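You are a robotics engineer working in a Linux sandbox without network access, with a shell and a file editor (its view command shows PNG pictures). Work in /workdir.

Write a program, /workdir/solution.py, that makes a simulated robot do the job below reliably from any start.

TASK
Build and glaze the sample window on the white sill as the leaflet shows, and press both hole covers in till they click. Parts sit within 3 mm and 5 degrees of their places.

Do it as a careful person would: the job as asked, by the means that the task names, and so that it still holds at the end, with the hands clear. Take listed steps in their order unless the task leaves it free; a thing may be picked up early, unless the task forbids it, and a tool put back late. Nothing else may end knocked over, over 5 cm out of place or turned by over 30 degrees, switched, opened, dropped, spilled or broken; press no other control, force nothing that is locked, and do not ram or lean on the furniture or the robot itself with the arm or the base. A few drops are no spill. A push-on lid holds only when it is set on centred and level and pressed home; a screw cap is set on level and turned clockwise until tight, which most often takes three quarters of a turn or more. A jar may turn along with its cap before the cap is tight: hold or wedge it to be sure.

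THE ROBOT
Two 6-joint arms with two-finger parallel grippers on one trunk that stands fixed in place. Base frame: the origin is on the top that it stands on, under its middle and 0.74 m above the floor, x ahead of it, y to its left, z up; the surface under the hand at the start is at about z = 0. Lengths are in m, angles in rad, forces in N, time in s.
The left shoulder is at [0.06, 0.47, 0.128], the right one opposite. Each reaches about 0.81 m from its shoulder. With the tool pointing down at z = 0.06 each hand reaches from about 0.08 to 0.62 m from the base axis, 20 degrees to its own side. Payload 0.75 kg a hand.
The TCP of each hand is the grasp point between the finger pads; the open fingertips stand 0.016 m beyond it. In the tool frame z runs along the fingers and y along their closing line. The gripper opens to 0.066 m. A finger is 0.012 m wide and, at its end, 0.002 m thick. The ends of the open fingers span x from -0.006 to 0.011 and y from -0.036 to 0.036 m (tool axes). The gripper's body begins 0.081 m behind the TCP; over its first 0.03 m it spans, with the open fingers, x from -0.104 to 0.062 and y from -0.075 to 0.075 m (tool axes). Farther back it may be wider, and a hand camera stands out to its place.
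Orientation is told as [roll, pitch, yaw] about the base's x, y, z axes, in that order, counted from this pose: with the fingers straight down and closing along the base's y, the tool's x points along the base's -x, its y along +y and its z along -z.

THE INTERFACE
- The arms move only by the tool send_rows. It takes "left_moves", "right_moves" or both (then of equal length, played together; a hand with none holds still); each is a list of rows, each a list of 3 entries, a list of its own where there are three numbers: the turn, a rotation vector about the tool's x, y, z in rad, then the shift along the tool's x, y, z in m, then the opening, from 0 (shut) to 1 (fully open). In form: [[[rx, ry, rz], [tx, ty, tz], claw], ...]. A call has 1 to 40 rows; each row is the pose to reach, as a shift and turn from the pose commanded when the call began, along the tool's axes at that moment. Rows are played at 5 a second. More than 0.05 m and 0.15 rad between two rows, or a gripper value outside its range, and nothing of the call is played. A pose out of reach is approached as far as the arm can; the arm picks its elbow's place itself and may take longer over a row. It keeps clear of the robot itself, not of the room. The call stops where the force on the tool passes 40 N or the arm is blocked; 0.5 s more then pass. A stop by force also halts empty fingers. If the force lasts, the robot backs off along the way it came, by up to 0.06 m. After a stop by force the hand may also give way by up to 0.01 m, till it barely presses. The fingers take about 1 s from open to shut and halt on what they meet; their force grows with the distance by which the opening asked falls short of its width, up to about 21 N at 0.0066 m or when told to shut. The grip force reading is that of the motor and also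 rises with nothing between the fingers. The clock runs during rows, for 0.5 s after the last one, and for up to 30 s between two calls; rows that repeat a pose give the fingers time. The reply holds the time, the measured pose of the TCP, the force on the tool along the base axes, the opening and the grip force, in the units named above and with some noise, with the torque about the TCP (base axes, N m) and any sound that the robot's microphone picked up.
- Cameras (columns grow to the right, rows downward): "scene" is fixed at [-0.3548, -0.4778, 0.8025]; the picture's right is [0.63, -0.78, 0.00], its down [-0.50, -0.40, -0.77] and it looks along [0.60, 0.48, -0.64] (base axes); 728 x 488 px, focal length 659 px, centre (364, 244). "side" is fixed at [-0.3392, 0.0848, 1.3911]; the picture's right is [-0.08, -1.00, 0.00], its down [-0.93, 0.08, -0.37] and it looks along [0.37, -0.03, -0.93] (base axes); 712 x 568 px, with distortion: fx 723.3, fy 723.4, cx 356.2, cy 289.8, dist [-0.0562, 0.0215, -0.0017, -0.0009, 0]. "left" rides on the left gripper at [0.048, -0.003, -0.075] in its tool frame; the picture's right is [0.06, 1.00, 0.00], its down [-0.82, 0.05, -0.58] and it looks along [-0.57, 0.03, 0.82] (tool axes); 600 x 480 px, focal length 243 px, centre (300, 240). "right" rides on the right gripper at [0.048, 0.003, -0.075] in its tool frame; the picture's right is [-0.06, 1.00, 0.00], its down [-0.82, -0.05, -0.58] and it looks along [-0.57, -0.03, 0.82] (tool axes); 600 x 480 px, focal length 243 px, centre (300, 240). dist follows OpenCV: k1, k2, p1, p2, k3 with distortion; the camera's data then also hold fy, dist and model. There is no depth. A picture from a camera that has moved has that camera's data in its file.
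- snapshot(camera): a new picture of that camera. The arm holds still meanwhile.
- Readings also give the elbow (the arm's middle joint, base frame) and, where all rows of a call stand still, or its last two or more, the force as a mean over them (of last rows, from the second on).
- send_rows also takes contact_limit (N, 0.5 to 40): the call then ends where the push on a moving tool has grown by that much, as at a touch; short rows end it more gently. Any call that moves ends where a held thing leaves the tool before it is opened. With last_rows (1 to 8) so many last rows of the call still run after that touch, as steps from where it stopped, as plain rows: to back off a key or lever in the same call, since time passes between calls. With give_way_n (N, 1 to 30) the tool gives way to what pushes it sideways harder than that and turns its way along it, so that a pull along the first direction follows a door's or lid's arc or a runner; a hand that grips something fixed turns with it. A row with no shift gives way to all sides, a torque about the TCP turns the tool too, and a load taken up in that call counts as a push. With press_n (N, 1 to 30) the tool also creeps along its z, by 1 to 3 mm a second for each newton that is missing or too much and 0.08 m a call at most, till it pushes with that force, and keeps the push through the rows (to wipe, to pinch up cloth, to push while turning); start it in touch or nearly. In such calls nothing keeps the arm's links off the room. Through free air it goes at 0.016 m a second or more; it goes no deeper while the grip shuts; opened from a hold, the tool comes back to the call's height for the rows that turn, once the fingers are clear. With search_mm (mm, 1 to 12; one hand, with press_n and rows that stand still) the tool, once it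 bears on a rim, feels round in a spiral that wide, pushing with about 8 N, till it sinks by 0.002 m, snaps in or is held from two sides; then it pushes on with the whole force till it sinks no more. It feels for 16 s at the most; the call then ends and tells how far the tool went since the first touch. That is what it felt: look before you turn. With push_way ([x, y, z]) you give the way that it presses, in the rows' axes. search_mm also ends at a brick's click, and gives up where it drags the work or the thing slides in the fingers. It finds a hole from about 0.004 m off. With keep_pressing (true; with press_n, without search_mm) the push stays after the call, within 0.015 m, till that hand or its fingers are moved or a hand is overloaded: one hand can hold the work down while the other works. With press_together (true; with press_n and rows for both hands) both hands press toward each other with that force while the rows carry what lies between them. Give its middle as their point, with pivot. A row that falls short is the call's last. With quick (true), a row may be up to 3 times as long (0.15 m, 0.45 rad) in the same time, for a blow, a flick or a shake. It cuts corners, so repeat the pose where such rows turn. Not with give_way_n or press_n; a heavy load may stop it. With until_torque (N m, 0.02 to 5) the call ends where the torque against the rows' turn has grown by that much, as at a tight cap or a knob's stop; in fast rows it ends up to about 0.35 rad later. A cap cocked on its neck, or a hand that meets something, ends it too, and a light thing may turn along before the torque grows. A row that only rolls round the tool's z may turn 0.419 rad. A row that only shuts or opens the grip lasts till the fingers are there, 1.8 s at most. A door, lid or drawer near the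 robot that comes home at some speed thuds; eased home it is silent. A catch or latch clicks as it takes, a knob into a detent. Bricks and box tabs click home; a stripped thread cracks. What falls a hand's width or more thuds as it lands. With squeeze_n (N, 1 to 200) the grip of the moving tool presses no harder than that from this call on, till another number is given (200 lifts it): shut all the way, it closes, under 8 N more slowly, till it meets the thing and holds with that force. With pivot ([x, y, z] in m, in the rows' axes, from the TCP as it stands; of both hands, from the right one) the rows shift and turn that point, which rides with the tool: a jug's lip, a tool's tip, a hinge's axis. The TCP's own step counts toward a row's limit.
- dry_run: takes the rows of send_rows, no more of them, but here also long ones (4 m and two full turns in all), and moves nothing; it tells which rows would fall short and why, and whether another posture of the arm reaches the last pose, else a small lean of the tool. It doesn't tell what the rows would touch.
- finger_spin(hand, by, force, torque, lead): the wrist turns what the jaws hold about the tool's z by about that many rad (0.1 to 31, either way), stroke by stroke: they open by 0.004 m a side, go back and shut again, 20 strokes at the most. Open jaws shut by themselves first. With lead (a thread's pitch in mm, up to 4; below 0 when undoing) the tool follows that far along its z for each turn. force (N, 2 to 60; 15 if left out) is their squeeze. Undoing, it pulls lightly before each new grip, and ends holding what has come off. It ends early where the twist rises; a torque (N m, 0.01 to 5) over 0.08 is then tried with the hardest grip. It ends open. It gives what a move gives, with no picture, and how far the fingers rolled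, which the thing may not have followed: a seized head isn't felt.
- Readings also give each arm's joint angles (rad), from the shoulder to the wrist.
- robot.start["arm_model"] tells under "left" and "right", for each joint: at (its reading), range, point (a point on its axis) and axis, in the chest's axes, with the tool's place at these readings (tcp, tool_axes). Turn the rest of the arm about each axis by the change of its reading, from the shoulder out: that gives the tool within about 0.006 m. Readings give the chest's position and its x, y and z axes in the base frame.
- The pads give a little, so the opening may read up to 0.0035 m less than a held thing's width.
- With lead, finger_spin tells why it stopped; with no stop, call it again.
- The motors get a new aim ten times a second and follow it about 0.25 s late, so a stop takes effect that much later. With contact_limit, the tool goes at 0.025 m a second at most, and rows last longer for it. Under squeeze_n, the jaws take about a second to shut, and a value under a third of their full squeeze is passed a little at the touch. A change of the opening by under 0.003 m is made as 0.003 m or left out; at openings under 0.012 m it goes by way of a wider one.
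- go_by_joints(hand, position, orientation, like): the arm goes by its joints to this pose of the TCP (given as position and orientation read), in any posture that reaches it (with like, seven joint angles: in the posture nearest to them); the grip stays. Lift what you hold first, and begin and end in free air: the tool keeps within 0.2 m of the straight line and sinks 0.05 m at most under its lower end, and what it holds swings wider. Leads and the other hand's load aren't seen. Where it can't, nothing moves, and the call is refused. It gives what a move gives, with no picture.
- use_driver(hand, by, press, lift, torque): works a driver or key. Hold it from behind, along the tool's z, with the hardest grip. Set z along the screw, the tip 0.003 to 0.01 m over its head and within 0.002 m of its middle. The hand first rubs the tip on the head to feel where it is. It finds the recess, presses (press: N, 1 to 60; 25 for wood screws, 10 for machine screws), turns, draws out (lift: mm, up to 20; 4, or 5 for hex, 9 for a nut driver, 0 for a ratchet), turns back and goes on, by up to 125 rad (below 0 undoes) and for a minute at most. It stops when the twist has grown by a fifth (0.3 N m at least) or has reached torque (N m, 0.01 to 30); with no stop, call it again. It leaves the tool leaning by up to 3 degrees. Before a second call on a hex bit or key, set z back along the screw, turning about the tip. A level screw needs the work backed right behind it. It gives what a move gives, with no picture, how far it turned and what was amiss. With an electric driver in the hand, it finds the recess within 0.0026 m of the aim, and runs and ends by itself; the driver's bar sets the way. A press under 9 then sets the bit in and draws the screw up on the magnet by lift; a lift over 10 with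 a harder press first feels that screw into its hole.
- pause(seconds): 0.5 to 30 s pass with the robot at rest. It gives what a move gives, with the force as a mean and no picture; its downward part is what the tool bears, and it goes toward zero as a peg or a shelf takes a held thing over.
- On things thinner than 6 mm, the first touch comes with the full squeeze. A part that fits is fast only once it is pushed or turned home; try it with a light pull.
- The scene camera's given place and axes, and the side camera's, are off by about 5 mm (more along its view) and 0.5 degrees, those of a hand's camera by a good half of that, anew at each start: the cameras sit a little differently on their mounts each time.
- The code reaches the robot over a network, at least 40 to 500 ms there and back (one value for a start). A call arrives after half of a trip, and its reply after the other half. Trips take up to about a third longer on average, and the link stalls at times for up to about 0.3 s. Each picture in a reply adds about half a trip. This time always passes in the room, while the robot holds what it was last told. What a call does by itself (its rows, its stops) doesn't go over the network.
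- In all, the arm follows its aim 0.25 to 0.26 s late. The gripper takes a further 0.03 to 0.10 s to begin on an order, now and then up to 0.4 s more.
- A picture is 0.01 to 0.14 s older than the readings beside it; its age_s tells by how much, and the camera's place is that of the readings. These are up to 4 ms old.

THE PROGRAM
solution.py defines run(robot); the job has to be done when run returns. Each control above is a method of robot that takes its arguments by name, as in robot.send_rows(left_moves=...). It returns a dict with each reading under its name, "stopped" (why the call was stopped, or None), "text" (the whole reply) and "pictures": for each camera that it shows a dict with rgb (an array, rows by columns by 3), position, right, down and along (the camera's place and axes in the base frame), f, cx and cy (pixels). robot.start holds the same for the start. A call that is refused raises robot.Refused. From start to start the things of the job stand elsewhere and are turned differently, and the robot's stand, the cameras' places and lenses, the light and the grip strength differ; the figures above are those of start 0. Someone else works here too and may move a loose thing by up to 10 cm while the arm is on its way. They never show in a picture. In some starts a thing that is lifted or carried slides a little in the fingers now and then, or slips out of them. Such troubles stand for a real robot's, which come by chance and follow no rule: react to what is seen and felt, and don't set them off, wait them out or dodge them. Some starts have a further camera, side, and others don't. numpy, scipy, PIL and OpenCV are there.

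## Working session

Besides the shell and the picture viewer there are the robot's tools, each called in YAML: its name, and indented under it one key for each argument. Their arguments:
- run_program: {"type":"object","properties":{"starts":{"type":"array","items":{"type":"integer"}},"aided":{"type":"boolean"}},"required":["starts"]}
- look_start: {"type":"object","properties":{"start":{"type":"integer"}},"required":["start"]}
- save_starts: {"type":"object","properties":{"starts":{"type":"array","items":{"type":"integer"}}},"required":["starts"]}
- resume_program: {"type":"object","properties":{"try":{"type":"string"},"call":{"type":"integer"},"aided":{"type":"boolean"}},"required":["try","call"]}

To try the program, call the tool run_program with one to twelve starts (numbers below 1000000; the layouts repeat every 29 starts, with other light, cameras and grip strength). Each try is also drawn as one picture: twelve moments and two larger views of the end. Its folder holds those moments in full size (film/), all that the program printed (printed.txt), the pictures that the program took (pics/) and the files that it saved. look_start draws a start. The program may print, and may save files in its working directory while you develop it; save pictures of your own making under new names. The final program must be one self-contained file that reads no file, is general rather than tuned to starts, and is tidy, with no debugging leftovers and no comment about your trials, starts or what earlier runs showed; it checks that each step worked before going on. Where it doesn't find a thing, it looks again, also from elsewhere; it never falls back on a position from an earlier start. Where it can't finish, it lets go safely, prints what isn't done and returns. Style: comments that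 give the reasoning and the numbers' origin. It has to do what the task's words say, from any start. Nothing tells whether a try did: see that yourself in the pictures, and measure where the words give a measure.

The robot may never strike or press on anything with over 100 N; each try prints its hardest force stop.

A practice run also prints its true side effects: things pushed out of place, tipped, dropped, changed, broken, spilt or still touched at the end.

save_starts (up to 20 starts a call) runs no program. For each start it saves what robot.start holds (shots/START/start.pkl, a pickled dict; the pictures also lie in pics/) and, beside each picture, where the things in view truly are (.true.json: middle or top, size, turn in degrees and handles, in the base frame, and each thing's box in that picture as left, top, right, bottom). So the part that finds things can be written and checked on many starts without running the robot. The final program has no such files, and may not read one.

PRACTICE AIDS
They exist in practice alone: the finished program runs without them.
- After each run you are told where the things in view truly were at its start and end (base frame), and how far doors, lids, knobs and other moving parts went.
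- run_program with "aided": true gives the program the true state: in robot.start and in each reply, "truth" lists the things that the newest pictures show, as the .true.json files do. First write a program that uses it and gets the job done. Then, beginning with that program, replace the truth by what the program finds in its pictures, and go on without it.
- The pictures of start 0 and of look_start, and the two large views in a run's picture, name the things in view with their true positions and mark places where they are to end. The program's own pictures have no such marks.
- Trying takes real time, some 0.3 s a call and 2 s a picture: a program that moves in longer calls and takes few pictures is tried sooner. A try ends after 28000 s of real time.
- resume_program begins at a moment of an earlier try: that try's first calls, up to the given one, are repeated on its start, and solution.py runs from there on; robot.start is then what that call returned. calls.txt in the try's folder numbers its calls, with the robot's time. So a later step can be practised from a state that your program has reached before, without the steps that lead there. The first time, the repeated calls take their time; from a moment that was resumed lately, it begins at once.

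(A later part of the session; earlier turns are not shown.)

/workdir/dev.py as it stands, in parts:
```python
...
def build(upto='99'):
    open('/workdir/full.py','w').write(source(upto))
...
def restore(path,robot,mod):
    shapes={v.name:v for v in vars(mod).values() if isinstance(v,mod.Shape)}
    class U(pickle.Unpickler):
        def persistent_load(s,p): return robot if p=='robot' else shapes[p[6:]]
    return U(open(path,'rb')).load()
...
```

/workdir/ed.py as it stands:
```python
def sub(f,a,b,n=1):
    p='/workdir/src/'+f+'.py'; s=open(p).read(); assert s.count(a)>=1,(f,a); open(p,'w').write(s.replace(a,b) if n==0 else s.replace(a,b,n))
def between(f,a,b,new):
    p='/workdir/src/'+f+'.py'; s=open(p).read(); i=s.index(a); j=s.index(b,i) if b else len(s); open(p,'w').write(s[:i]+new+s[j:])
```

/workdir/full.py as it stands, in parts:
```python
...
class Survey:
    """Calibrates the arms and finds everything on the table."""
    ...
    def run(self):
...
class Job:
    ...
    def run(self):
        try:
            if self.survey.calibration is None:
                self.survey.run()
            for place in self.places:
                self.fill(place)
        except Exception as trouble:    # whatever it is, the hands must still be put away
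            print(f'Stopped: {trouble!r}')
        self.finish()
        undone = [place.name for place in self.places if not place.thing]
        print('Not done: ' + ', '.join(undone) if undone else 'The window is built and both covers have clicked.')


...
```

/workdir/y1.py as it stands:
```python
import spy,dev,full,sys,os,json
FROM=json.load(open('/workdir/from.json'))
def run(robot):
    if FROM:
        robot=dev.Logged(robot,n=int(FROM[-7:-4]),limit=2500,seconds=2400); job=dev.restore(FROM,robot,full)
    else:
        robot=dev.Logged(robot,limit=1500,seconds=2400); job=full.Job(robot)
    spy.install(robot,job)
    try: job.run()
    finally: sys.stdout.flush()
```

```bash
cd /workdir && python - <<'EOF'
from ed import *
sub('95_job',"""            if self.survey.calibration is None:
                self.survey.run()
""","""            self.survey.run()
""")
s=open('y1.py').read()
s=s.replace("job=dev.restore(FROM,robot,full)\n","job=dev.restore(FROM,robot,full); full.Survey.run=lambda s:None\n")
open('y1.py','w').write(s)
EOF
python -c "import dev; dev.build()"; head -30 full.py; cat src/20_shapes.py
```

```text
import functools
import itertools
import re
import types

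import cv2
import numpy as np
from scipy.spatial import cKDTree
from scipy.spatial.transform import Rotation

MM = 1e-3
DEG = np.pi / 180


class Trouble(Exception):
    """A step did not work out; the text says what was seen or felt."""


class Hopeless(Exception):
    """There is no point in trying again."""


# ---------------------------------------------------------------------------
# Rigid poses: 4 x 4 matrices, singly or in stacks
# ---------------------------------------------------------------------------

def turn(axis, angle):
    """Rotation about x (0), y (1) or z (2)."""
    angle = np.asarray(angle, float)
    m = np.tile(np.eye(4), angle.shape + (1, 1))


# ---------------------------------------------------------------------------
# Shapes. All sizes are in mm and were measured by fitting these models to
# close pictures from the hand cameras. A shape stands on its own z = 0.
# ---------------------------------------------------------------------------

TABLE, RED, WOOD, BLUE, WHITE, GREY, BLACK, PLAIN, NOT_TABLE = range(9)      # colour classes


def ring(points):
    return [(points[i], points[(i + 1) % len(points)]) for i in range(len(points))]


def rectangle(x0, x1, y0, y1, z):
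    return ring([(x0, y0, z), (x1, y0, z), (x1, y1, z), (x0, y1, z)])


def uprights(x0, x1, y0, y1, z0, z1):
    return [((x, y, z0), (x, y, z1)) for x in (x0, x1) for y in (y0, y1)]


def circle(x, y, z, radius, corners=20):
    return [(x + radius * np.cos(a), y + radius * np.sin(a), z)
            for a in np.arange(corners) * 2 * np.pi / corners]


def box(x0, x1, y0, y1, z0, z1):
    return [sorted((x0, x1)), sorted((y0, y1)), sorted((z0, z1))]


def box_edges(x0, x1, y0, y1, z0, z1):
    return (rectangle(x0, x1, y0, y1, z0) + rectangle(x0, x1, y0, y1, z1)
            + uprights(x0, x1, y0, y1, z0, z1))


def patch(colour, xs, ys, zs):
    """Points that should show in the given colour."""
    return [(x, y, z, colour) for x, y, z in itertools.product(xs, ys, zs)]


class Shape:
    """edges: what the fine fit looks for; solids: boxes that hide edges; marks: coloured
    points for the coarse search; bulk: boxes that the hands keep off; bodies: corner sets of
    round pieces, whose outline depends on the view."""

    def __init__(self, name, edges, solids, marks, bulk=None, bodies=(), spacing=0.009):
        self.name = name
        self.edges = np.array(edges, float).reshape(-1, 2, 3) * MM
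        self.solids = np.array(solids, float).reshape(-1, 3, 2) * MM
        self.marks = np.array([m[:3] for m in marks], float) * MM
        self.colours = np.array([m[3] for m in marks], int)
        self.bodies = [np.array(b, float) * MM for b in bodies]
        if bulk is None:
            self.bulk = np.stack([self.solids[..., 0].min(0), self.solids[..., 1].max(0)], -1)[None]
        else:
            self.bulk = np.array(bulk, float) * MM
        self.low, self.high = self.bulk[..., 0].min(0), self.bulk[..., 1].max(0)
        self.middle = (self.low + self.high) / 2
        self.corners = np.array(list(itertools.product(*zip(self.low, self.high))))
        self.skin = np.vstack([box_skin(b, spacing) for b in self.bulk])


def box_skin(bounds, spacing):
    """Points on the faces of a box, close enough that no finger passes between them."""
    axes = [np.linspace(a, b, int(np.ceil((b - a) / spacing)) + 1) for a, b in bounds]
    points = np.stack(grid(*axes), -1)
    return points[((points == bounds[:, 0]) | (points == bounds[:, 1])).any(1)]


# The sill's frame: x across it, y along it. Heights count from the table.
BOARD_TOP, SILL_TOP = 12.0, 40.2
SOCKET_Y, RECESS_Y = 178.2, (-126.1, -52.05, 52.05, 126.1)
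SOCKET_DEPTH, RECESS_DEPTH = 20.0, 5.0


def make_jig():
    """The white sill, clamped on its wooden board."""
    top, rail_top, clamp_top = SILL_TOP, SILL_TOP + 7.9, BOARD_TOP + 11.6
    edges = (rectangle(-45, 45, -215, 215, BOARD_TOP) + rectangle(-18, 18, -190, 190, BOARD_TOP)
             + uprights(-18, 18, -190, 190, BOARD_TOP, top))
    bulk = [box(-45, 45, -215, 215, 0, BOARD_TOP), box(-18, 18, -190, 190, BOARD_TOP, top)]
    solids = list(bulk)
    marks = (patch(WHITE, (-14, 0, 14), (-155, -95, -83, -25, 25, 83, 95, 155), [top])
             + patch(WOOD, (-40, -27, 27, 40), (-195, -90, -30, 30, 90, 195), [BOARD_TOP])
             + patch(WOOD, (-20, 0, 20), (-209, -200, 200, 209), [BOARD_TOP])
             + patch(TABLE, (-52, 52), range(-200, 201, 50), [0])
             + patch(TABLE, (-30, -10, 10, 30), (-223, 223), [0]))
    for y in (-SOCKET_Y, 0, SOCKET_Y):
        edges += rectangle(-14.2, 14.2, y - 8.2, y + 8.2, top)
    for y in RECESS_Y:
        edges += rectangle(-11.5, 11.5, y - 13.4, y + 13.4, top)
    for end in (-1, 1):
        edges.append(((-18, end * 190, top), (18, end * 190, top)))
        near, far = end * 22.65, end * 155.4
        for side in (-1, 1):
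            outer, inner = side * 18, side * 14.65
            rail = (outer, inner, near, far)
            clamp = (outer, side * 37.9, end * 115.9, end * 164.9, BOARD_TOP, clamp_top)
            edges += rectangle(*rail, rail_top) + uprights(*rail, top, rail_top) + box_edges(*clamp)
            edges += [((inner, near, top), (inner, far, top)), ((outer, 0, top), (outer, near, top)),
                      ((outer, far, top), (outer, end * 190, top))]
            solids += [box(*rail, top - 1, rail_top), box(*clamp)]
            bulk += [box(*rail, top, rail_top), box(*clamp)]
        marks += patch(RED, (-34, -28, -22), end * np.linspace(120, 161, 5), [clamp_top])
    return Shape('sill', edges, solids, marks, bulk)


def make_spigot():
    """16 x 28 x 46, with both ends chamfered."""
    edges = box_edges(-8, 8, -14, 14, 3.3, 42.7)
    for z, shoulder in ((0, 3.3), (46, 42.7)):
        edges += rectangle(-6, 6, -12, 12, z)
        edges += [((8 * i, 14 * j, shoulder), (6 * i, 12 * j, z)) for i in (-1, 1) for j in (-1, 1)]
    solids = [box(-8, 8, -14, 14, 3.3, 42.7), box(-6, 6, -12, 12, 0, 46)]
    return Shape('spigot', edges, solids, patch(GREY, (-5.5, 5.5), (-11, 0, 11), (4, 17, 30, 43)))


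def make_block():
    """A setting block: 26 along its groove (x), 22 wide, 18 high."""
    half = [(11, 2), (11, 18), (6.9, 18), (3.75, 11.6), (3.75, 7.7)]
    profile = half + [(-y, z) for y, z in reversed(half)]
    edges = [((-13, y, z), (13, y, z)) for y, z in profile]
    for x in (-13, 13):
        edges += ring([(x, y, z) for y, z in profile])
    solids = [box(-13, 13, -11, 11, 2, 7.7), box(-11, 11, -9, 9, 0, 3)]
    for side in (-1, 1):
        solids += [box(-13, 13, side * 11, side * 6.9, 2, 18), box(-13, 13, side * 11, side * 3.75, 2, 11.6)]
    return Shape('setting block', edges, solids, patch(BLUE, (-11, 0, 11), (-9, 9), (3, 9, 16)))


POST_HEIGHT, GROOVE_DEPTH = 104.0, 8.7


def make_post(name, grooves):
    """A tube, 23.8 x 36 outside, with a glazing groove toward each side of x in grooves."""
    h, wall, lip = POST_HEIGHT, 11.9, 11.9 + GROOVE_DEPTH
    back = -lip if -1 in grooves else -wall
    edges = rectangle(-8.2, 8.2, -14.2, 14.2, h) + rectangle(-8.2, 8.2, -14.2, 14.2, 0)
    solids = []
    for side in (-1, 1):
        y = side * 18
        edges += ring([(back, y, 0), (lip, y, 0), (lip, y, h), (back, y, h)])
        solids += [box(side * 8.2, side * wall, -18, 18, 0, h), box(-wall, wall, side * 14.2, y, 0, h)]
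        if side not in grooves:
            edges += [((side * wall, -18, z), (side * wall, 18, z)) for z in (0, h)]
            continue
        inner, outer = side * wall, side * lip
        edges += [((inner, -6.9, h), (inner, 6.9, h)), ((inner, -3.8, 0), (inner, 3.8, 0))]
        for s in (-1, 1):
            face = [(s * 18, h), (s * 6.9, h), (s * 3.8, h - 6), (s * 3.8, 0), (s * 18, 0)]
            edges += ring([(outer, *p) for p in face])[:-1]
            edges += [((inner, *p), (outer, *p)) for p in face[1:4]]
            solids += [box(side * 8.2, outer, s * 6.9, s * 18, 0, h),
                       box(side * 8.2, outer, s * 3.8, s * 18, 0, h - 6)]
    marks = patch(PLAIN, (back + 3, lip - 3), (-15, 15), np.linspace(4, h - 3, 7))
    return Shape(name, edges, solids, marks)


PANE_HALF, PANE_HEIGHT = 75.4, 98.0


def make_pane(name):
    size = (-PANE_HALF, PANE_HALF, -2.75, 2.75, 0, PANE_HEIGHT)
    return Shape(name, box_edges(*size), [box(*size)], patch(BLUE, range(-70, 71, 20), [0], (40, 65, 93)))


RAIL_TOP, RAIL_SHOULDER, HOLE_X = 37.0, 15.0, 178.0


def make_rail():
    size = (-190, 190, -18, 18, RAIL_SHOULDER, RAIL_TOP)
    edges = rectangle(*size[:4], RAIL_TOP) + uprights(*size)
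    solids = [box(*size)]
    for x in (-SOCKET_Y, 0, SOCKET_Y):
        peg = (x - 8, x + 8, -14, 14, 5, RAIL_SHOULDER)
        edges += uprights(*peg) + rectangle(*peg[:5]) + rectangle(x - 5, x + 5, -11, 11, 0)
        solids += [box(*peg), box(x - 5, x + 5, -11, 11, 0, 5)]
    for end in (-1, 1):
        edges += ring(circle(end * HOLE_X, 0, RAIL_TOP, 6.35, 12))
        edges.append(((end * 190, -18, RAIL_SHOULDER), (end * 190, 18, RAIL_SHOULDER)))
        for side in (-18, 18):
            lip = [(0, RAIL_SHOULDER), (23, RAIL_SHOULDER), (23, 7), (155, 7), (155, RAIL_SHOULDER),
                   (190, RAIL_SHOULDER)]
            edges += ring([(end * x, side, z) for x, z in lip])[:-1]
            solids.append(box(end * 23, end * 155, side, side * 0.22, 7, RAIL_SHOULDER + 1))
    marks = (patch(WHITE, np.linspace(-160, 160, 9), (-14, 14), [RAIL_TOP])
             + patch(WHITE, (-186, 186), (-14, -10, 10, 14), [RAIL_TOP])
             + patch(TABLE, (-198, 198), (-12, 0, 12), [RAIL_TOP]))
    return Shape('head rail', edges, solids, marks)


COVER_STEM, COVER_TOP = 8.0, 16.0


def make_cover():
    head = circle(0, 0, COVER_TOP, 9.6) + circle(0, 0, 15, 10.5) + circle(0, 0, COVER_STEM, 10.5)
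    stem = circle(0, 0, COVER_STEM, 6.1) + circle(0, 0, 3, 6.1) + circle(0, 0, 0, 5.3)
    return Shape('hole cover', [], [box(-7, 7, -7, 7, 9, 15)], patch(BLACK, (-6, 0, 6), (-6, 0, 6), (9, 15)),
                 [box(-10.5, 10.5, -10.5, 10.5, 0, COVER_TOP)], [head, stem])


RACK_SLOT_X, RACK_FLOOR = 30.0, 6.0


def make_rack():
    """The wooden block whose two slots run along y."""
    size = (-50, 50, -60, 60, 0, 30)
    # The panes tint most of the wood, so the outline on the table has to tell where it is.
    marks = (patch(WOOD, (-44, 0, 44), (-45, 0, 45), [28]) + patch(NOT_TABLE, (-46, -12, 12, 46), (-56, 56), [2])
             + patch(NOT_TABLE, (-46, 46), (-20, 20), [2])
             + patch(TABLE, (-55, 55), (-50, 0, 50), [0]) + patch(TABLE, (-12, 0, 12), (-65, 65), [0]))
    return Shape('rack', box_edges(*size), [box(*size)], marks)


def make_tray():
    """The small wooden plate with two holes. It takes no part in the job, but is in the way."""
    size = (-16, 16, -50, 50, 0, 8)
    return Shape('tray', box_edges(*size), [box(*size)], patch(WOOD, (-12, 12), range(-45, 46, 18), [8]))


def make_leaflet():
    """A card, 420 wide and 265 high, that leans back by 30 degrees from its foot at x = 0."""
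    lean = np.tan(30 * DEG)
    edges = ring([(0, -210, 2), (0, 210, 2), (265 * lean, 210, 265), (265 * lean, -210, 265)])
    marks = patch(TABLE, [-8], range(-200, 201, 40), [0])
    for z in (6, 30, 60, 100, 150, 200, 255):
        marks += patch(WHITE, [z * lean], (-204, -70, 70, 204), [z]) + patch(TABLE, [z * lean], (-218, 218), [z])
    steps = [box(z * lean, 193, -210, 210, z, z + 13.25) for z in np.arange(20) * 13.25]
    return Shape('leaflet', edges, [box(160, 193, -210, 210, 0, 3)], marks, steps, spacing=0.03)


def make_stand():
    """The robot's own trunk and the feet of its arms, in the base frame."""
    bulk = [box(-55, 55, -40, 40, 0, 90), box(-40, 40, -55, 55, 0, 90)]
    bulk += [box(-0.3 * z - 45, -0.3 * z + 40, -40, 40, z, z + 70) for z in range(90, 500, 70)]
    for y in (-470, 470):
        bulk += [box(-140, 160, y - 45, y + 45, 0, 13), box(-10, 130, y - 75, y + 75, 0, 13),
                 box(15, 105, y - 100, y + 100, 0, 13), box(-130, 120, y - 30, y + 30, 0, 160),
                 box(-130, 105, y - 48, y + 48, 0, 160), box(30, 90, y - 60, y + 60, 0, 160)]
    return Shape('trunk', [], bulk, [], bulk, spacing=0.02)


JIG, SPIGOT, BLOCK, RAIL, COVER = make_jig(), make_spigot(), make_block(), make_rail(), make_cover()
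STILE, MULLION = make_post('stile', [1]), make_post('mullion', [-1, 1])
PANES = GREEN_PANE, BLUE_PANE = make_pane('green pane'), make_pane('blue pane')
RACK, TRAY, LEAFLET, STAND = make_rack(), make_tray(), make_leaflet(), make_stand()


def joined(parts):
    """One shape of several (shape, pose) that stand square to one another."""
    def moved(name):
        return np.vstack([np.sort(apply(pose, getattr(shape, name).transpose(0, 2, 1)), 1).transpose(0, 2, 1)
                          for shape, pose in parts]) / MM

    edges = np.vstack([apply(pose, shape.edges) for shape, pose in parts]) / MM
    return Shape('window', edges, moved('solids'), [], moved('bulk'))
```

```bash
cd /workdir && cat src/30_vision.py src/60_calib.py
```

```text
# ---------------------------------------------------------------------------
# Pictures
# ---------------------------------------------------------------------------

# Corners of a finger's outline in the tool frame, y counted outward from the pad: the tip's
# near and far corner, a point up the inner edge and one up the outer edge.
FINGER_CORNERS = np.array([[8.21, 0.65, 16.62], [-1.17, -0.07, 14.73],
                           [-24.62, 6.47, -50.0], [16.47, 19.38, -25.0]]) * MM
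TABLE_POINTS = np.stack(grid(np.arange(-0.05, 0.6, 0.015), np.arange(-0.5, 0.55, 0.015), [0]), 1)
TABLE_COLOUR = np.array([0.42, 0.17, 4.7])      # its log ratios and brightness without a cast


def finger_corners(gap, side):
    return (FINGER_CORNERS + [0, gap / 2, 0]) * [1, side, 1]


def ramp(value, zero, one):
    return np.clip((value - zero) / (one - zero), 0, 1)


def given_pose(picture):
    axes = np.array([picture['right'], picture['down'], picture['along']], float).T
    pose = shift(*picture['position'])
    pose[:3, :3] = Rotation.from_matrix(axes).as_matrix()
    return pose


class View:
    """One picture, as a pinhole camera would have taken it."""

    def __init__(self, picture, arm=None):
        self.rgb = np.ascontiguousarray(picture['rgb'], np.uint8)
        self.focal = picture['f']
        self.centre = np.array([picture['cx'], picture['cy']]) - 0.5    # pixel i spans i .. i + 1
        if picture.get('dist') is not None:
            lens = np.array([[self.focal, 0, self.centre[0]], [0, self.focal, self.centre[1]], [0, 0, 1]])
            self.rgb = cv2.undistort(self.rgb, lens, np.asarray(picture['dist'], float))
        self.size = np.array(self.rgb.shape[1::-1])
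        self.given = given_pose(picture)
        self.arm = arm
        self.blockers = []      # what blocks this picture alone, as (shape, pose)
        self.free = np.pad(np.ones(self.size[::-1] - 8, bool), 4)       # pixels that show the room
        if arm is not None:
            self.joints, self.gap = arm.joints_for_camera(self.given), arm.gap
            self.mask_fingers()

    @property
    def pose(self):
        """Where the camera was, by the arm's present calibration."""
        if self.arm is None:
            return self.given
        return forward(self.arm.shoulder, self.joints + self.arm.offsets) @ self.arm.mount

    def project(self, points):
        """Pixels for points in the camera's frame."""
        return points[..., :2] / np.maximum(points[..., 2:], 1e-3) * self.focal + self.centre

    def pixels(self, points):
        """Rows, columns and whether the picture shows the room there."""
        uv = np.clip(self.project(points), 0, self.size - 1).round().astype(int)
        rows, columns = uv[..., 1], uv[..., 0]
        return rows, columns, self.free[rows, columns] & (points[..., 2] > 0.02)

    def mask_fingers(self):
        mask = np.pad(np.zeros(self.size[::-1] - 2, np.uint8), 1, constant_values=1)
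        for side in (-1, 1):
            near, far, inner, outer = finger_corners(self.gap, side)
            outline = [outer + [0, side * 0.15, 0], outer, near, far, inner]
            uv = self.project(apply(inverse(self.arm.mount), outline))
            uv[-1] = uv[-2] + (uv[-1] - uv[-2]) * 2     # the inner edge runs on out of the picture
            cv2.fillPoly(mask, [np.vstack([uv, [uv[0, 0], uv[-1, 1]]]).round().astype(np.int32)], 1)
        mask[-25:] = 1      # the gripper's body may show along the lower border
        self.free = cv2.dilate(mask, np.ones((7, 7), np.uint8)) == 0

    def tone(self):
        """Near-logarithmic brightness, so that edges count alike in light and shade."""
        return np.log(self.rgb.astype(np.float32) + 25) * 100

    def classes(self):
        """How well each pixel fits each colour class, 0 to 255.

        Colours are log ratios to the green table, which takes out the camera's cast: neutral
        grey then reads -0.40 (green over red) and -0.21 (green over blue), and the table
        scatters by a fifth of that."""
        light = np.log(cv2.GaussianBlur(self.rgb.astype(np.float32), (0, 0), 0.7) + 4)
        colour = np.stack([light[..., 1] - light[..., 0], light[..., 1] - light[..., 2], light[..., 1]], -1)
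        rows, columns, seen = self.pixels(apply(inverse(self.pose), TABLE_POINTS))
        samples = colour[rows[seen], columns[seen]]
        samples = samples[(np.abs(samples - TABLE_COLOUR) < [0.22, 0.2, 1.0]).all(1)]
        table = np.median(samples, 0) if len(samples) > 25 else TABLE_COLOUR
        green, yellow, bright = np.moveaxis(colour - table.astype(np.float32), -1, 0)
        greyness = -(0.40 * green + 0.21 * yellow) / 0.204
        tint = 0.886 * yellow - 0.465 * green       # across that line: toward red, or below 0 toward blue
        plain = ramp(greyness, 0.25, 0.45) * ramp(greyness, 1.6, 1.3) * ramp(np.abs(tint - 0.03), 0.2, 0.13)
        maps = [None] * 9
        maps[TABLE] = ramp(greyness, 0.4, 0.22) * ramp(np.abs(tint), 0.16, 0.1)
        maps[RED] = ramp(green, -0.9, -1.1)
        maps[WOOD] = ramp(green, -0.42, -0.52) * ramp(green, -1.1, -0.9) * ramp(yellow, -0.02, 0.08)
        maps[BLUE] = ramp(yellow, -0.3, -0.44) * ramp(green, -0.32, -0.17)
        maps[WHITE] = plain * ramp(bright, -0.3, 0.1)
        maps[GREY] = plain * ramp(bright, -1.3, -1.0)
        maps[BLACK] = plain * ramp(bright, 0.0, -0.3)
        maps[PLAIN], maps[NOT_TABLE] = plain, 1 - maps[TABLE]
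        return (np.array(maps) * 255).astype(np.uint8)


def hidden(points, eye, boxes, shrink=0.15 * MM):
    """Whether the line from each point to the eye passes through one of the boxes."""
    way = eye - points
    way = np.where(np.abs(way) < 1e-9, 1e-9, way)[:, None]
    a = (boxes[None, :, :, 0] + shrink - points[:, None]) / way
    b = (boxes[None, :, :, 1] - shrink - points[:, None]) / way
    enter, leave = np.minimum(a, b).max(2), np.maximum(a, b).min(2)
    return ((leave > enter) & (leave > 0) & (enter < 1)).any(1)


def blocked(points, eye, blockers):
    """Whether other things, given as (shape, pose), stand between the points and the eye."""
    out = np.zeros(len(points), bool)
    for shape, pose in blockers:
        back = inverse(pose)
        out |= hidden(apply(back, points), apply(back, eye), shape.bulk, -0.5 * MM)
    return out


def colour_score(view, shape, poses, keep=slice(None)):
    """For poses in the camera's frame: the share of marks in the right colour less the share
    in a wrong one. Marks that can't be seen count for nothing."""
    rows, columns, seen = view.pixels(apply(poses, shape.marks[keep]))
    return (seen * (view.classes[shape.colours[keep], rows, columns] / 127.5 - 1)).mean(-1)


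def climb(score, start, spread, rounds=7, count=250):
    """Maximise a rough score by sampling ever closer round the best tenth of the samples."""
    random = np.random.default_rng(0)
    middle, spread = np.array(start, float), np.array(spread, float)
    for _ in range(rounds):
        tries = middle + spread * random.standard_normal((count, len(middle)))
        tries[0] = middle
        best = tries[np.argsort(-score(tries))[:count // 10]]
        middle, spread = best.mean(0), 0.75 * best.std(0) + 0.25 * spread
    return middle, float(score(middle[None])[0])


# ---------------------------------------------------------------------------
# Fitting a shape's edges to pictures
# ---------------------------------------------------------------------------

def outline_edges(view, shape, pose):
    """The shape's own edges, and the outlines that its round pieces have in this view,
    where a nearer one doesn't hide them."""
    edges, earlier = [shape.edges], []
    for body in sorted(shape.bodies, key=lambda corners: norm(apply(pose, corners.mean(0)))):
        uv = view.project(apply(pose, body)).astype(np.float32)
        hull = cv2.convexHull(uv, returnPoints=False)[:, 0]
        pairs = np.stack([hull, np.roll(hull, -1)], 1)
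        keep = [all(cv2.pointPolygonTest(other, tuple(map(float, uv[pair].mean(0))), True) < -0.5
                    for other in earlier) for pair in pairs]
        edges.append(body[pairs[keep]])
        earlier.append(uv[hull])
    return np.concatenate(edges)


def edge_samples(view, camera, shape, pose, blockers=(), spacing=4.0):
    """Visible points on the shape's edges, with their pixels and the edges' normals there."""
    seen_as = inverse(camera) @ pose
    edges = outline_edges(view, shape, seen_as)
    way = edges[:, 1] - edges[:, 0]
    ends = [np.clip(view.project(apply(seen_as, edges[:, i])), -300, 900) for i in (0, 1)]
    counts = np.maximum((norm(ends[1] - ends[0]) / spacing).round().astype(int), 1)
    edge = np.repeat(np.arange(len(edges)), counts)
    along = (np.arange(len(edge)) - np.repeat(np.cumsum(counts) - counts, counts) + 0.5) / counts[edge]
    points, way = edges[edge, 0] + along[:, None] * way[edge], way[edge]
    keep = view.pixels(apply(seen_as, points))[2]
    points, way = points[keep], way[keep]
    keep = ~hidden(points, inverse(seen_as)[:3, 3], shape.solids)
    points, way = points[keep], way[keep]
    keep = ~blocked(apply(pose, points), camera[:3, 3], [*blockers, *view.blockers])
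    points, way = points[keep], way[keep]
    uv = view.project(apply(seen_as, points))
    step = view.project(apply(seen_as, points + 1e-3 * way)) - uv
    return points, uv, np.stack([-step[:, 1], step[:, 0]], 1) / (norm(step)[:, None] + 1e-12)


def cross_sections(tone, uv, normals, reach):
    """The picture's slope across each edge, in half pixels from -reach to reach."""
    steps = np.arange(-reach - 1, reach + 1.01, 0.5)
    tangents = normals[:, ::-1] * [1, -1]
    section = 0
    for aside in (-1.5, -0.5, 0.5, 1.5):
        at = (uv[:, None] + steps[:, None] * normals[:, None] + aside * tangents[:, None]).astype(np.float32)
        section = section + cv2.remap(tone, at[..., 0], at[..., 1], cv2.INTER_CUBIC,
                                      borderMode=cv2.BORDER_REPLICATE) / 4
    return steps[1:-1], section[:, 2:] - section[:, :-2]


def best_peak(steps, slope, reach):
    """Offset and strength of the strongest slope, with nearer ones preferred."""
    inner = slope[:, 1:-1]
    peak = (inner >= slope[:, :-2]) & (inner > slope[:, 2:]) & (inner > 3)      # 3: above the grain
    merit = np.where(peak, np.sqrt(np.abs(inner)) * np.exp(-0.5 * (steps[1:-1] / (0.7 * reach)) ** 2), 0)
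    i, j = np.arange(len(slope)), merit.argmax(1) + 1
    a, b, c = slope[i, j - 1], slope[i, j], slope[i, j + 1]
    offset = steps[j] + np.clip(0.25 * (a - c) / np.minimum(a - 2 * b + c, -1e-6), -0.5, 0.5)
    return offset, np.where(merit.max(1) > 0, b, 0)


def twist_jacobian(view, frame, points, normals):
    """Pixels along the normals for a twist about frame (its pose in the camera's frame)."""
    depth = points[:, 2:]
    pull = np.hstack([normals / depth, -(normals * points[:, :2]).sum(1)[:, None] / depth ** 2]) * view.focal
    return np.hstack([pull @ frame[:3, :3], np.cross(points - frame[:3, 3], pull) @ frame[:3, :3]])


class Fit:
    """pose; information about a twist in the fit's frame; hits: for each picture, how well each
    of the edges' samples was found there (0 to 1)."""

    def __init__(self, pose, information, hits):
        self.pose, self.information = pose, information
        counts, found = np.array([[len(some), some.sum()] for some in hits]).reshape(-1, 2).T
        # A near picture that shows a part end on must not outvote one that shows it from the side.
        votes = np.minimum(counts, 60)
        self.support = (votes * found / counts).sum() / max(votes.sum(), 1)
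        self.found = found.sum()
        self.merit = self.support * min(self.found / 14, 1)     # a few samples prove nothing
        self.gain = self.found - 0.35 * counts.sum()            # beyond what chance would find
        self.worth = self.gain * self.merit                     # for poses that show unlike outlines


def fit_edges(shape, pose, sights, frame, sigma, reaches=(6, 4, 3, 2), blockers=()):
    """Move the pose till the shape's edges lie on the pictures' edges.

    sights are (view, camera pose). The pose is expected to be right to sigma, as a twist about
    frame. Each round searches reach pixels to both sides of every edge."""
    prior = np.diag(1 / np.asarray(sigma, float) ** 2)
    held, twist = inverse(frame) @ pose, np.zeros(6)
    for reach in reaches:
        matches = []
        for view, camera in sights:
            points, uv, normals = edge_samples(view, camera, shape, pose, blockers)
            if len(points):
                steps, slope = cross_sections(view.tone, uv, normals, reach)
                offset, strength = best_peak(steps, np.sqrt((slope ** 2).mean(2)), reach)
                matches.append((view, inverse(camera), points, uv + offset[:, None] * normals, normals, strength))
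        if not matches:
            return Fit(pose, np.zeros((6, 6)), [])
        strength = np.concatenate([m[5] for m in matches])
        for _ in range(4):
            moved = frame @ shift(*twist[:3])
            jacobian, misses = [], []
            for view, back, points, goal, normals, _ in matches:
                seen = apply(back @ pose, points)
                jacobian.append(twist_jacobian(view, back @ moved, seen, normals))
                misses.append(((view.project(seen) - goal) * normals).sum(1))
            jacobian, misses = np.vstack(jacobian), np.concatenate(misses)
            # Neighbouring samples err alike, so each counts as if it were good to reach / 2 pixels.
            weight = np.minimum(strength / 12, 1) / (1 + (4 * misses / reach) ** 2) * (2 / reach) ** 2
            information = jacobian.T @ (jacobian * weight[:, None])
            twist = twist - np.linalg.solve(information + prior, jacobian.T @ (weight * misses) + prior @ twist)
            pose = frame @ from_twist(twist) @ held
    hits = np.minimum(strength / 8, 1) * np.exp(-0.5 * (misses / 0.7) ** 2)
    return Fit(pose, information, np.split(hits, np.cumsum([len(m[2]) for m in matches[:-1]], dtype=int)))


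def best_fit(fits, enough=1.0):
    return best_of(fits, lambda fit: fit.merit, enough)[0]


def fit_mount(view, mount):
    """The camera's true place on the hand, from where the dark, open fingers show."""
    edges = []
    for side in (-1, 1):
        near, far, inner, outer = finger_corners(view.gap, side)
        # Each edge runs so that its normal points away from the finger.
        edges += [pair[::side] for pair in ((near, far), (far, inner), (outer, near))]
    points = np.vstack([np.linspace(a, b, int(norm(b - a) / MM) + 2)[1:-1] for a, b in edges])
    ways = np.vstack([np.tile(b - a, (int(norm(b - a) / MM), 1)) for a, b in edges])
    tone = view.tone.mean(2)
    # For the wide search the brightness is capped, which leaves the fingers' outline as the
    # only strong edge.
    capped = np.minimum(tone, np.median(tone[~view.free]) + 55)
    prior = np.diag(1 / np.array([2.5 * MM] * 3 + [0.004] * 3) ** 2)    # the stated mounting errors
    twist = np.zeros(6)
    for reach in (20, 14, 10, 6, 4, 3, 2, 2):
        back = from_twist(twist) @ inverse(mount)
        uv = view.project(apply(back, points))
        step = view.project(apply(back, points + 1e-3 * ways)) - uv
        normals = np.stack([-step[:, 1], step[:, 0]], 1) / norm(step)[:, None]
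        sections = cross_sections(capped if reach > 3 else tone, uv, normals, reach)
        offset, strength = best_peak(*sections, 10 * reach)
        strength = strength * ((uv > 3) & (uv < view.size - 4)).all(1)
        goal = uv + offset[:, None] * normals
        for _ in range(3):
            seen = apply(from_twist(twist) @ inverse(mount), points)
            misses = ((view.project(seen) - goal) * normals).sum(1)
            jacobian = twist_jacobian(view, np.eye(4), seen, normals)
            weight = np.minimum(strength / 12, 1) / (1 + (4 * misses / reach) ** 2) * (2 / reach) ** 2
            information = jacobian.T @ (jacobian * weight[:, None])
            twist = twist - np.linalg.solve(information + prior, jacobian.T @ (weight * misses) + prior @ twist)
    hits = (strength > 6) & (np.abs(misses) < 0.7)
    return Fit(mount @ inverse(from_twist(twist)), information / 10 + prior, [hits])


# ---------------------------------------------------------------------------
# Calibration: the clamped sill is the gauge for both arms
# ---------------------------------------------------------------------------

# How far the true joints may be off the read ones (rad): 2 to 6 degrees at the tool in all.
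OFFSET_SIGMA = np.array([0.015, 0.012, 0.015, 0.035, 0.035, 0.05])
# What no calibration explains: the play of the joints, seen 0.12 m before the camera.
PLAY_SIGMA = np.array([0.3 * MM] * 3 + [0.002] * 3)


def flat_search(views, shape, xs, ys, yaws, spread):
    """The pose on the table that fits the colours best, and its mean score."""
    backs = [inverse(view.pose) for view in views]

    def score(tries):
        poses = flat_pose(*tries.T)
        return sum(colour_score(view, shape, back @ poses) for view, back in zip(views, backs)) / len(views)

    tries = np.stack(grid(xs, ys, yaws), 1)
    scores = np.concatenate([score(part) for part in np.array_split(tries, len(tries) // 2000 + 1)])
    best, merit = climb(score, tries[scores.argmax()], spread, rounds=5, count=150)
    return flat_pose(*best), merit


def twist_carrier(pose):
    """Takes a twist about pose into the frame in which pose is given."""
    out = np.zeros((6, 6))
    out[:3, :3] = out[3:, 3:] = pose[:3, :3]
    out[:3, 3:] = np.cross(pose[:3, 3], pose[:3, :3].T).T
    return out


class Calibration:
    """Finds the sill's pose, each arm's joint offsets and each camera's mount together."""

    def __init__(self, arms, jig):
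        self.arms, self.jig = arms, jig
        self.first_guess = jig.pose
        self.fingers = {}           # side: the mount as the fingers show it
        self.sightings = []         # arm, read joints, the sill's pose in the camera, weights

    def see_fingers(self, view):
        fit, side = fit_mount(view, MOUNTS[view.arm.side]), view.arm.side
        if side not in self.fingers or fit.support > self.fingers[side].support + 0.02:
            self.fingers[side] = fit
            view.arm.mount = fit.pose
            view.mask_fingers()

    def count(self, arm):
        return sum(sighting[0] is arm for sighting in self.sightings)

    def see_sill(self, view):
        """Add a picture of the sill; tells whether it could be used."""
        arm, jig, camera = view.arm, self.jig.pose, view.pose
        if self.count(arm) < 3:
            # The arm may still be degrees off: bring the colours to fit first.
            keep = ~hidden(JIG.marks, apply(inverse(jig), camera[:3, 3]), JIG.solids)

            def cameras(tries):
                return (shift(*tries[:, 6:].T) @ forward(arm.shoulder, view.joints + arm.offsets + tries[:, :6])
                        @ arm.mount)

            best, _ = climb(lambda tries: colour_score(view, JIG, inverse(cameras(tries)) @ jig, keep),
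                            np.zeros(9), np.r_[OFFSET_SIGMA, 0.01, 0.01, 0.002], rounds=12, count=400)
            camera = cameras(best[None])[0]
        fits = [fit_edges(JIG, jig, [(view, camera)], jig, [0.01] * 3 + [0.05] * 3, reaches)
                for reaches in ((12, 9, 7, 5, 3, 2, 2), (6, 5, 4, 3, 2, 2))]
        fit = max(fits, key=lambda f: f.found)
        if fit.support < 0.45 or fit.found < 100:
            return False
        carrier = twist_carrier(inverse(jig) @ camera @ shift(z=0.12))
        spread = 4 * np.linalg.inv(fit.information + np.eye(6)) + carrier @ np.diag(PLAY_SIGMA ** 2) @ carrier.T
        self.sightings.append((arm, view.joints, inverse(camera) @ fit.pose,
                               np.linalg.inv(np.linalg.cholesky(spread))))
        self.solve()
        return True

    def misses(self, x):
        """The weighted misses of all sightings (a row each) and of what was known before."""
        jig = self.first_guess @ shift(*x[:3]) @ turn(2, x[3])
        before = [x[:4] / [0.02, 0.02, 0.0005, 0.05]]
        rows = []
        for arm, (offsets, twist) in zip(self.arms, x[4:].reshape(2, 2, 6)):
            fingers = self.fingers[arm.side]
            before += [offsets / OFFSET_SIGMA, twist @ np.linalg.cholesky(fingers.information)]
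            own = [sighting[1:] for sighting in self.sightings if sighting[0] is arm]
            if own:
                joints, seen, weights = map(np.array, zip(*own))
                cameras = forward(arm.shoulder, joints + offsets) @ fingers.pose @ from_twist(twist)
                rows.append(np.einsum('nij,nj->ni', weights, to_twist(inverse(jig) @ cameras @ seen)))
        return np.vstack(rows), np.concatenate(before)

    def solve(self):
        x, trust = np.zeros(28), 1.0
        for step in range(6):
            def flat(at):
                rows, before = self.misses(at)
                return np.r_[(rows * trust).ravel(), before]

            here = flat(x)
            jacobian = np.array([(flat(x + 1e-6 * e) - here) / 1e-6 for e in np.eye(len(x))]).T
            x = x - np.linalg.lstsq(jacobian, here, rcond=None)[0]
            if step:    # a sighting that is far off the rest was a false fit
                trust = 1 / np.sqrt(1 + (norm(self.misses(x)[0])[:, None] / 5) ** 4)
        self.jig.pose = self.first_guess @ shift(*x[:3]) @ turn(2, x[3])
        for arm, (offsets, twist) in zip(self.arms, x[4:].reshape(2, 2, 6)):
            arm.offsets, arm.mount = offsets, self.fingers[arm.side].pose @ from_twist(twist)
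```

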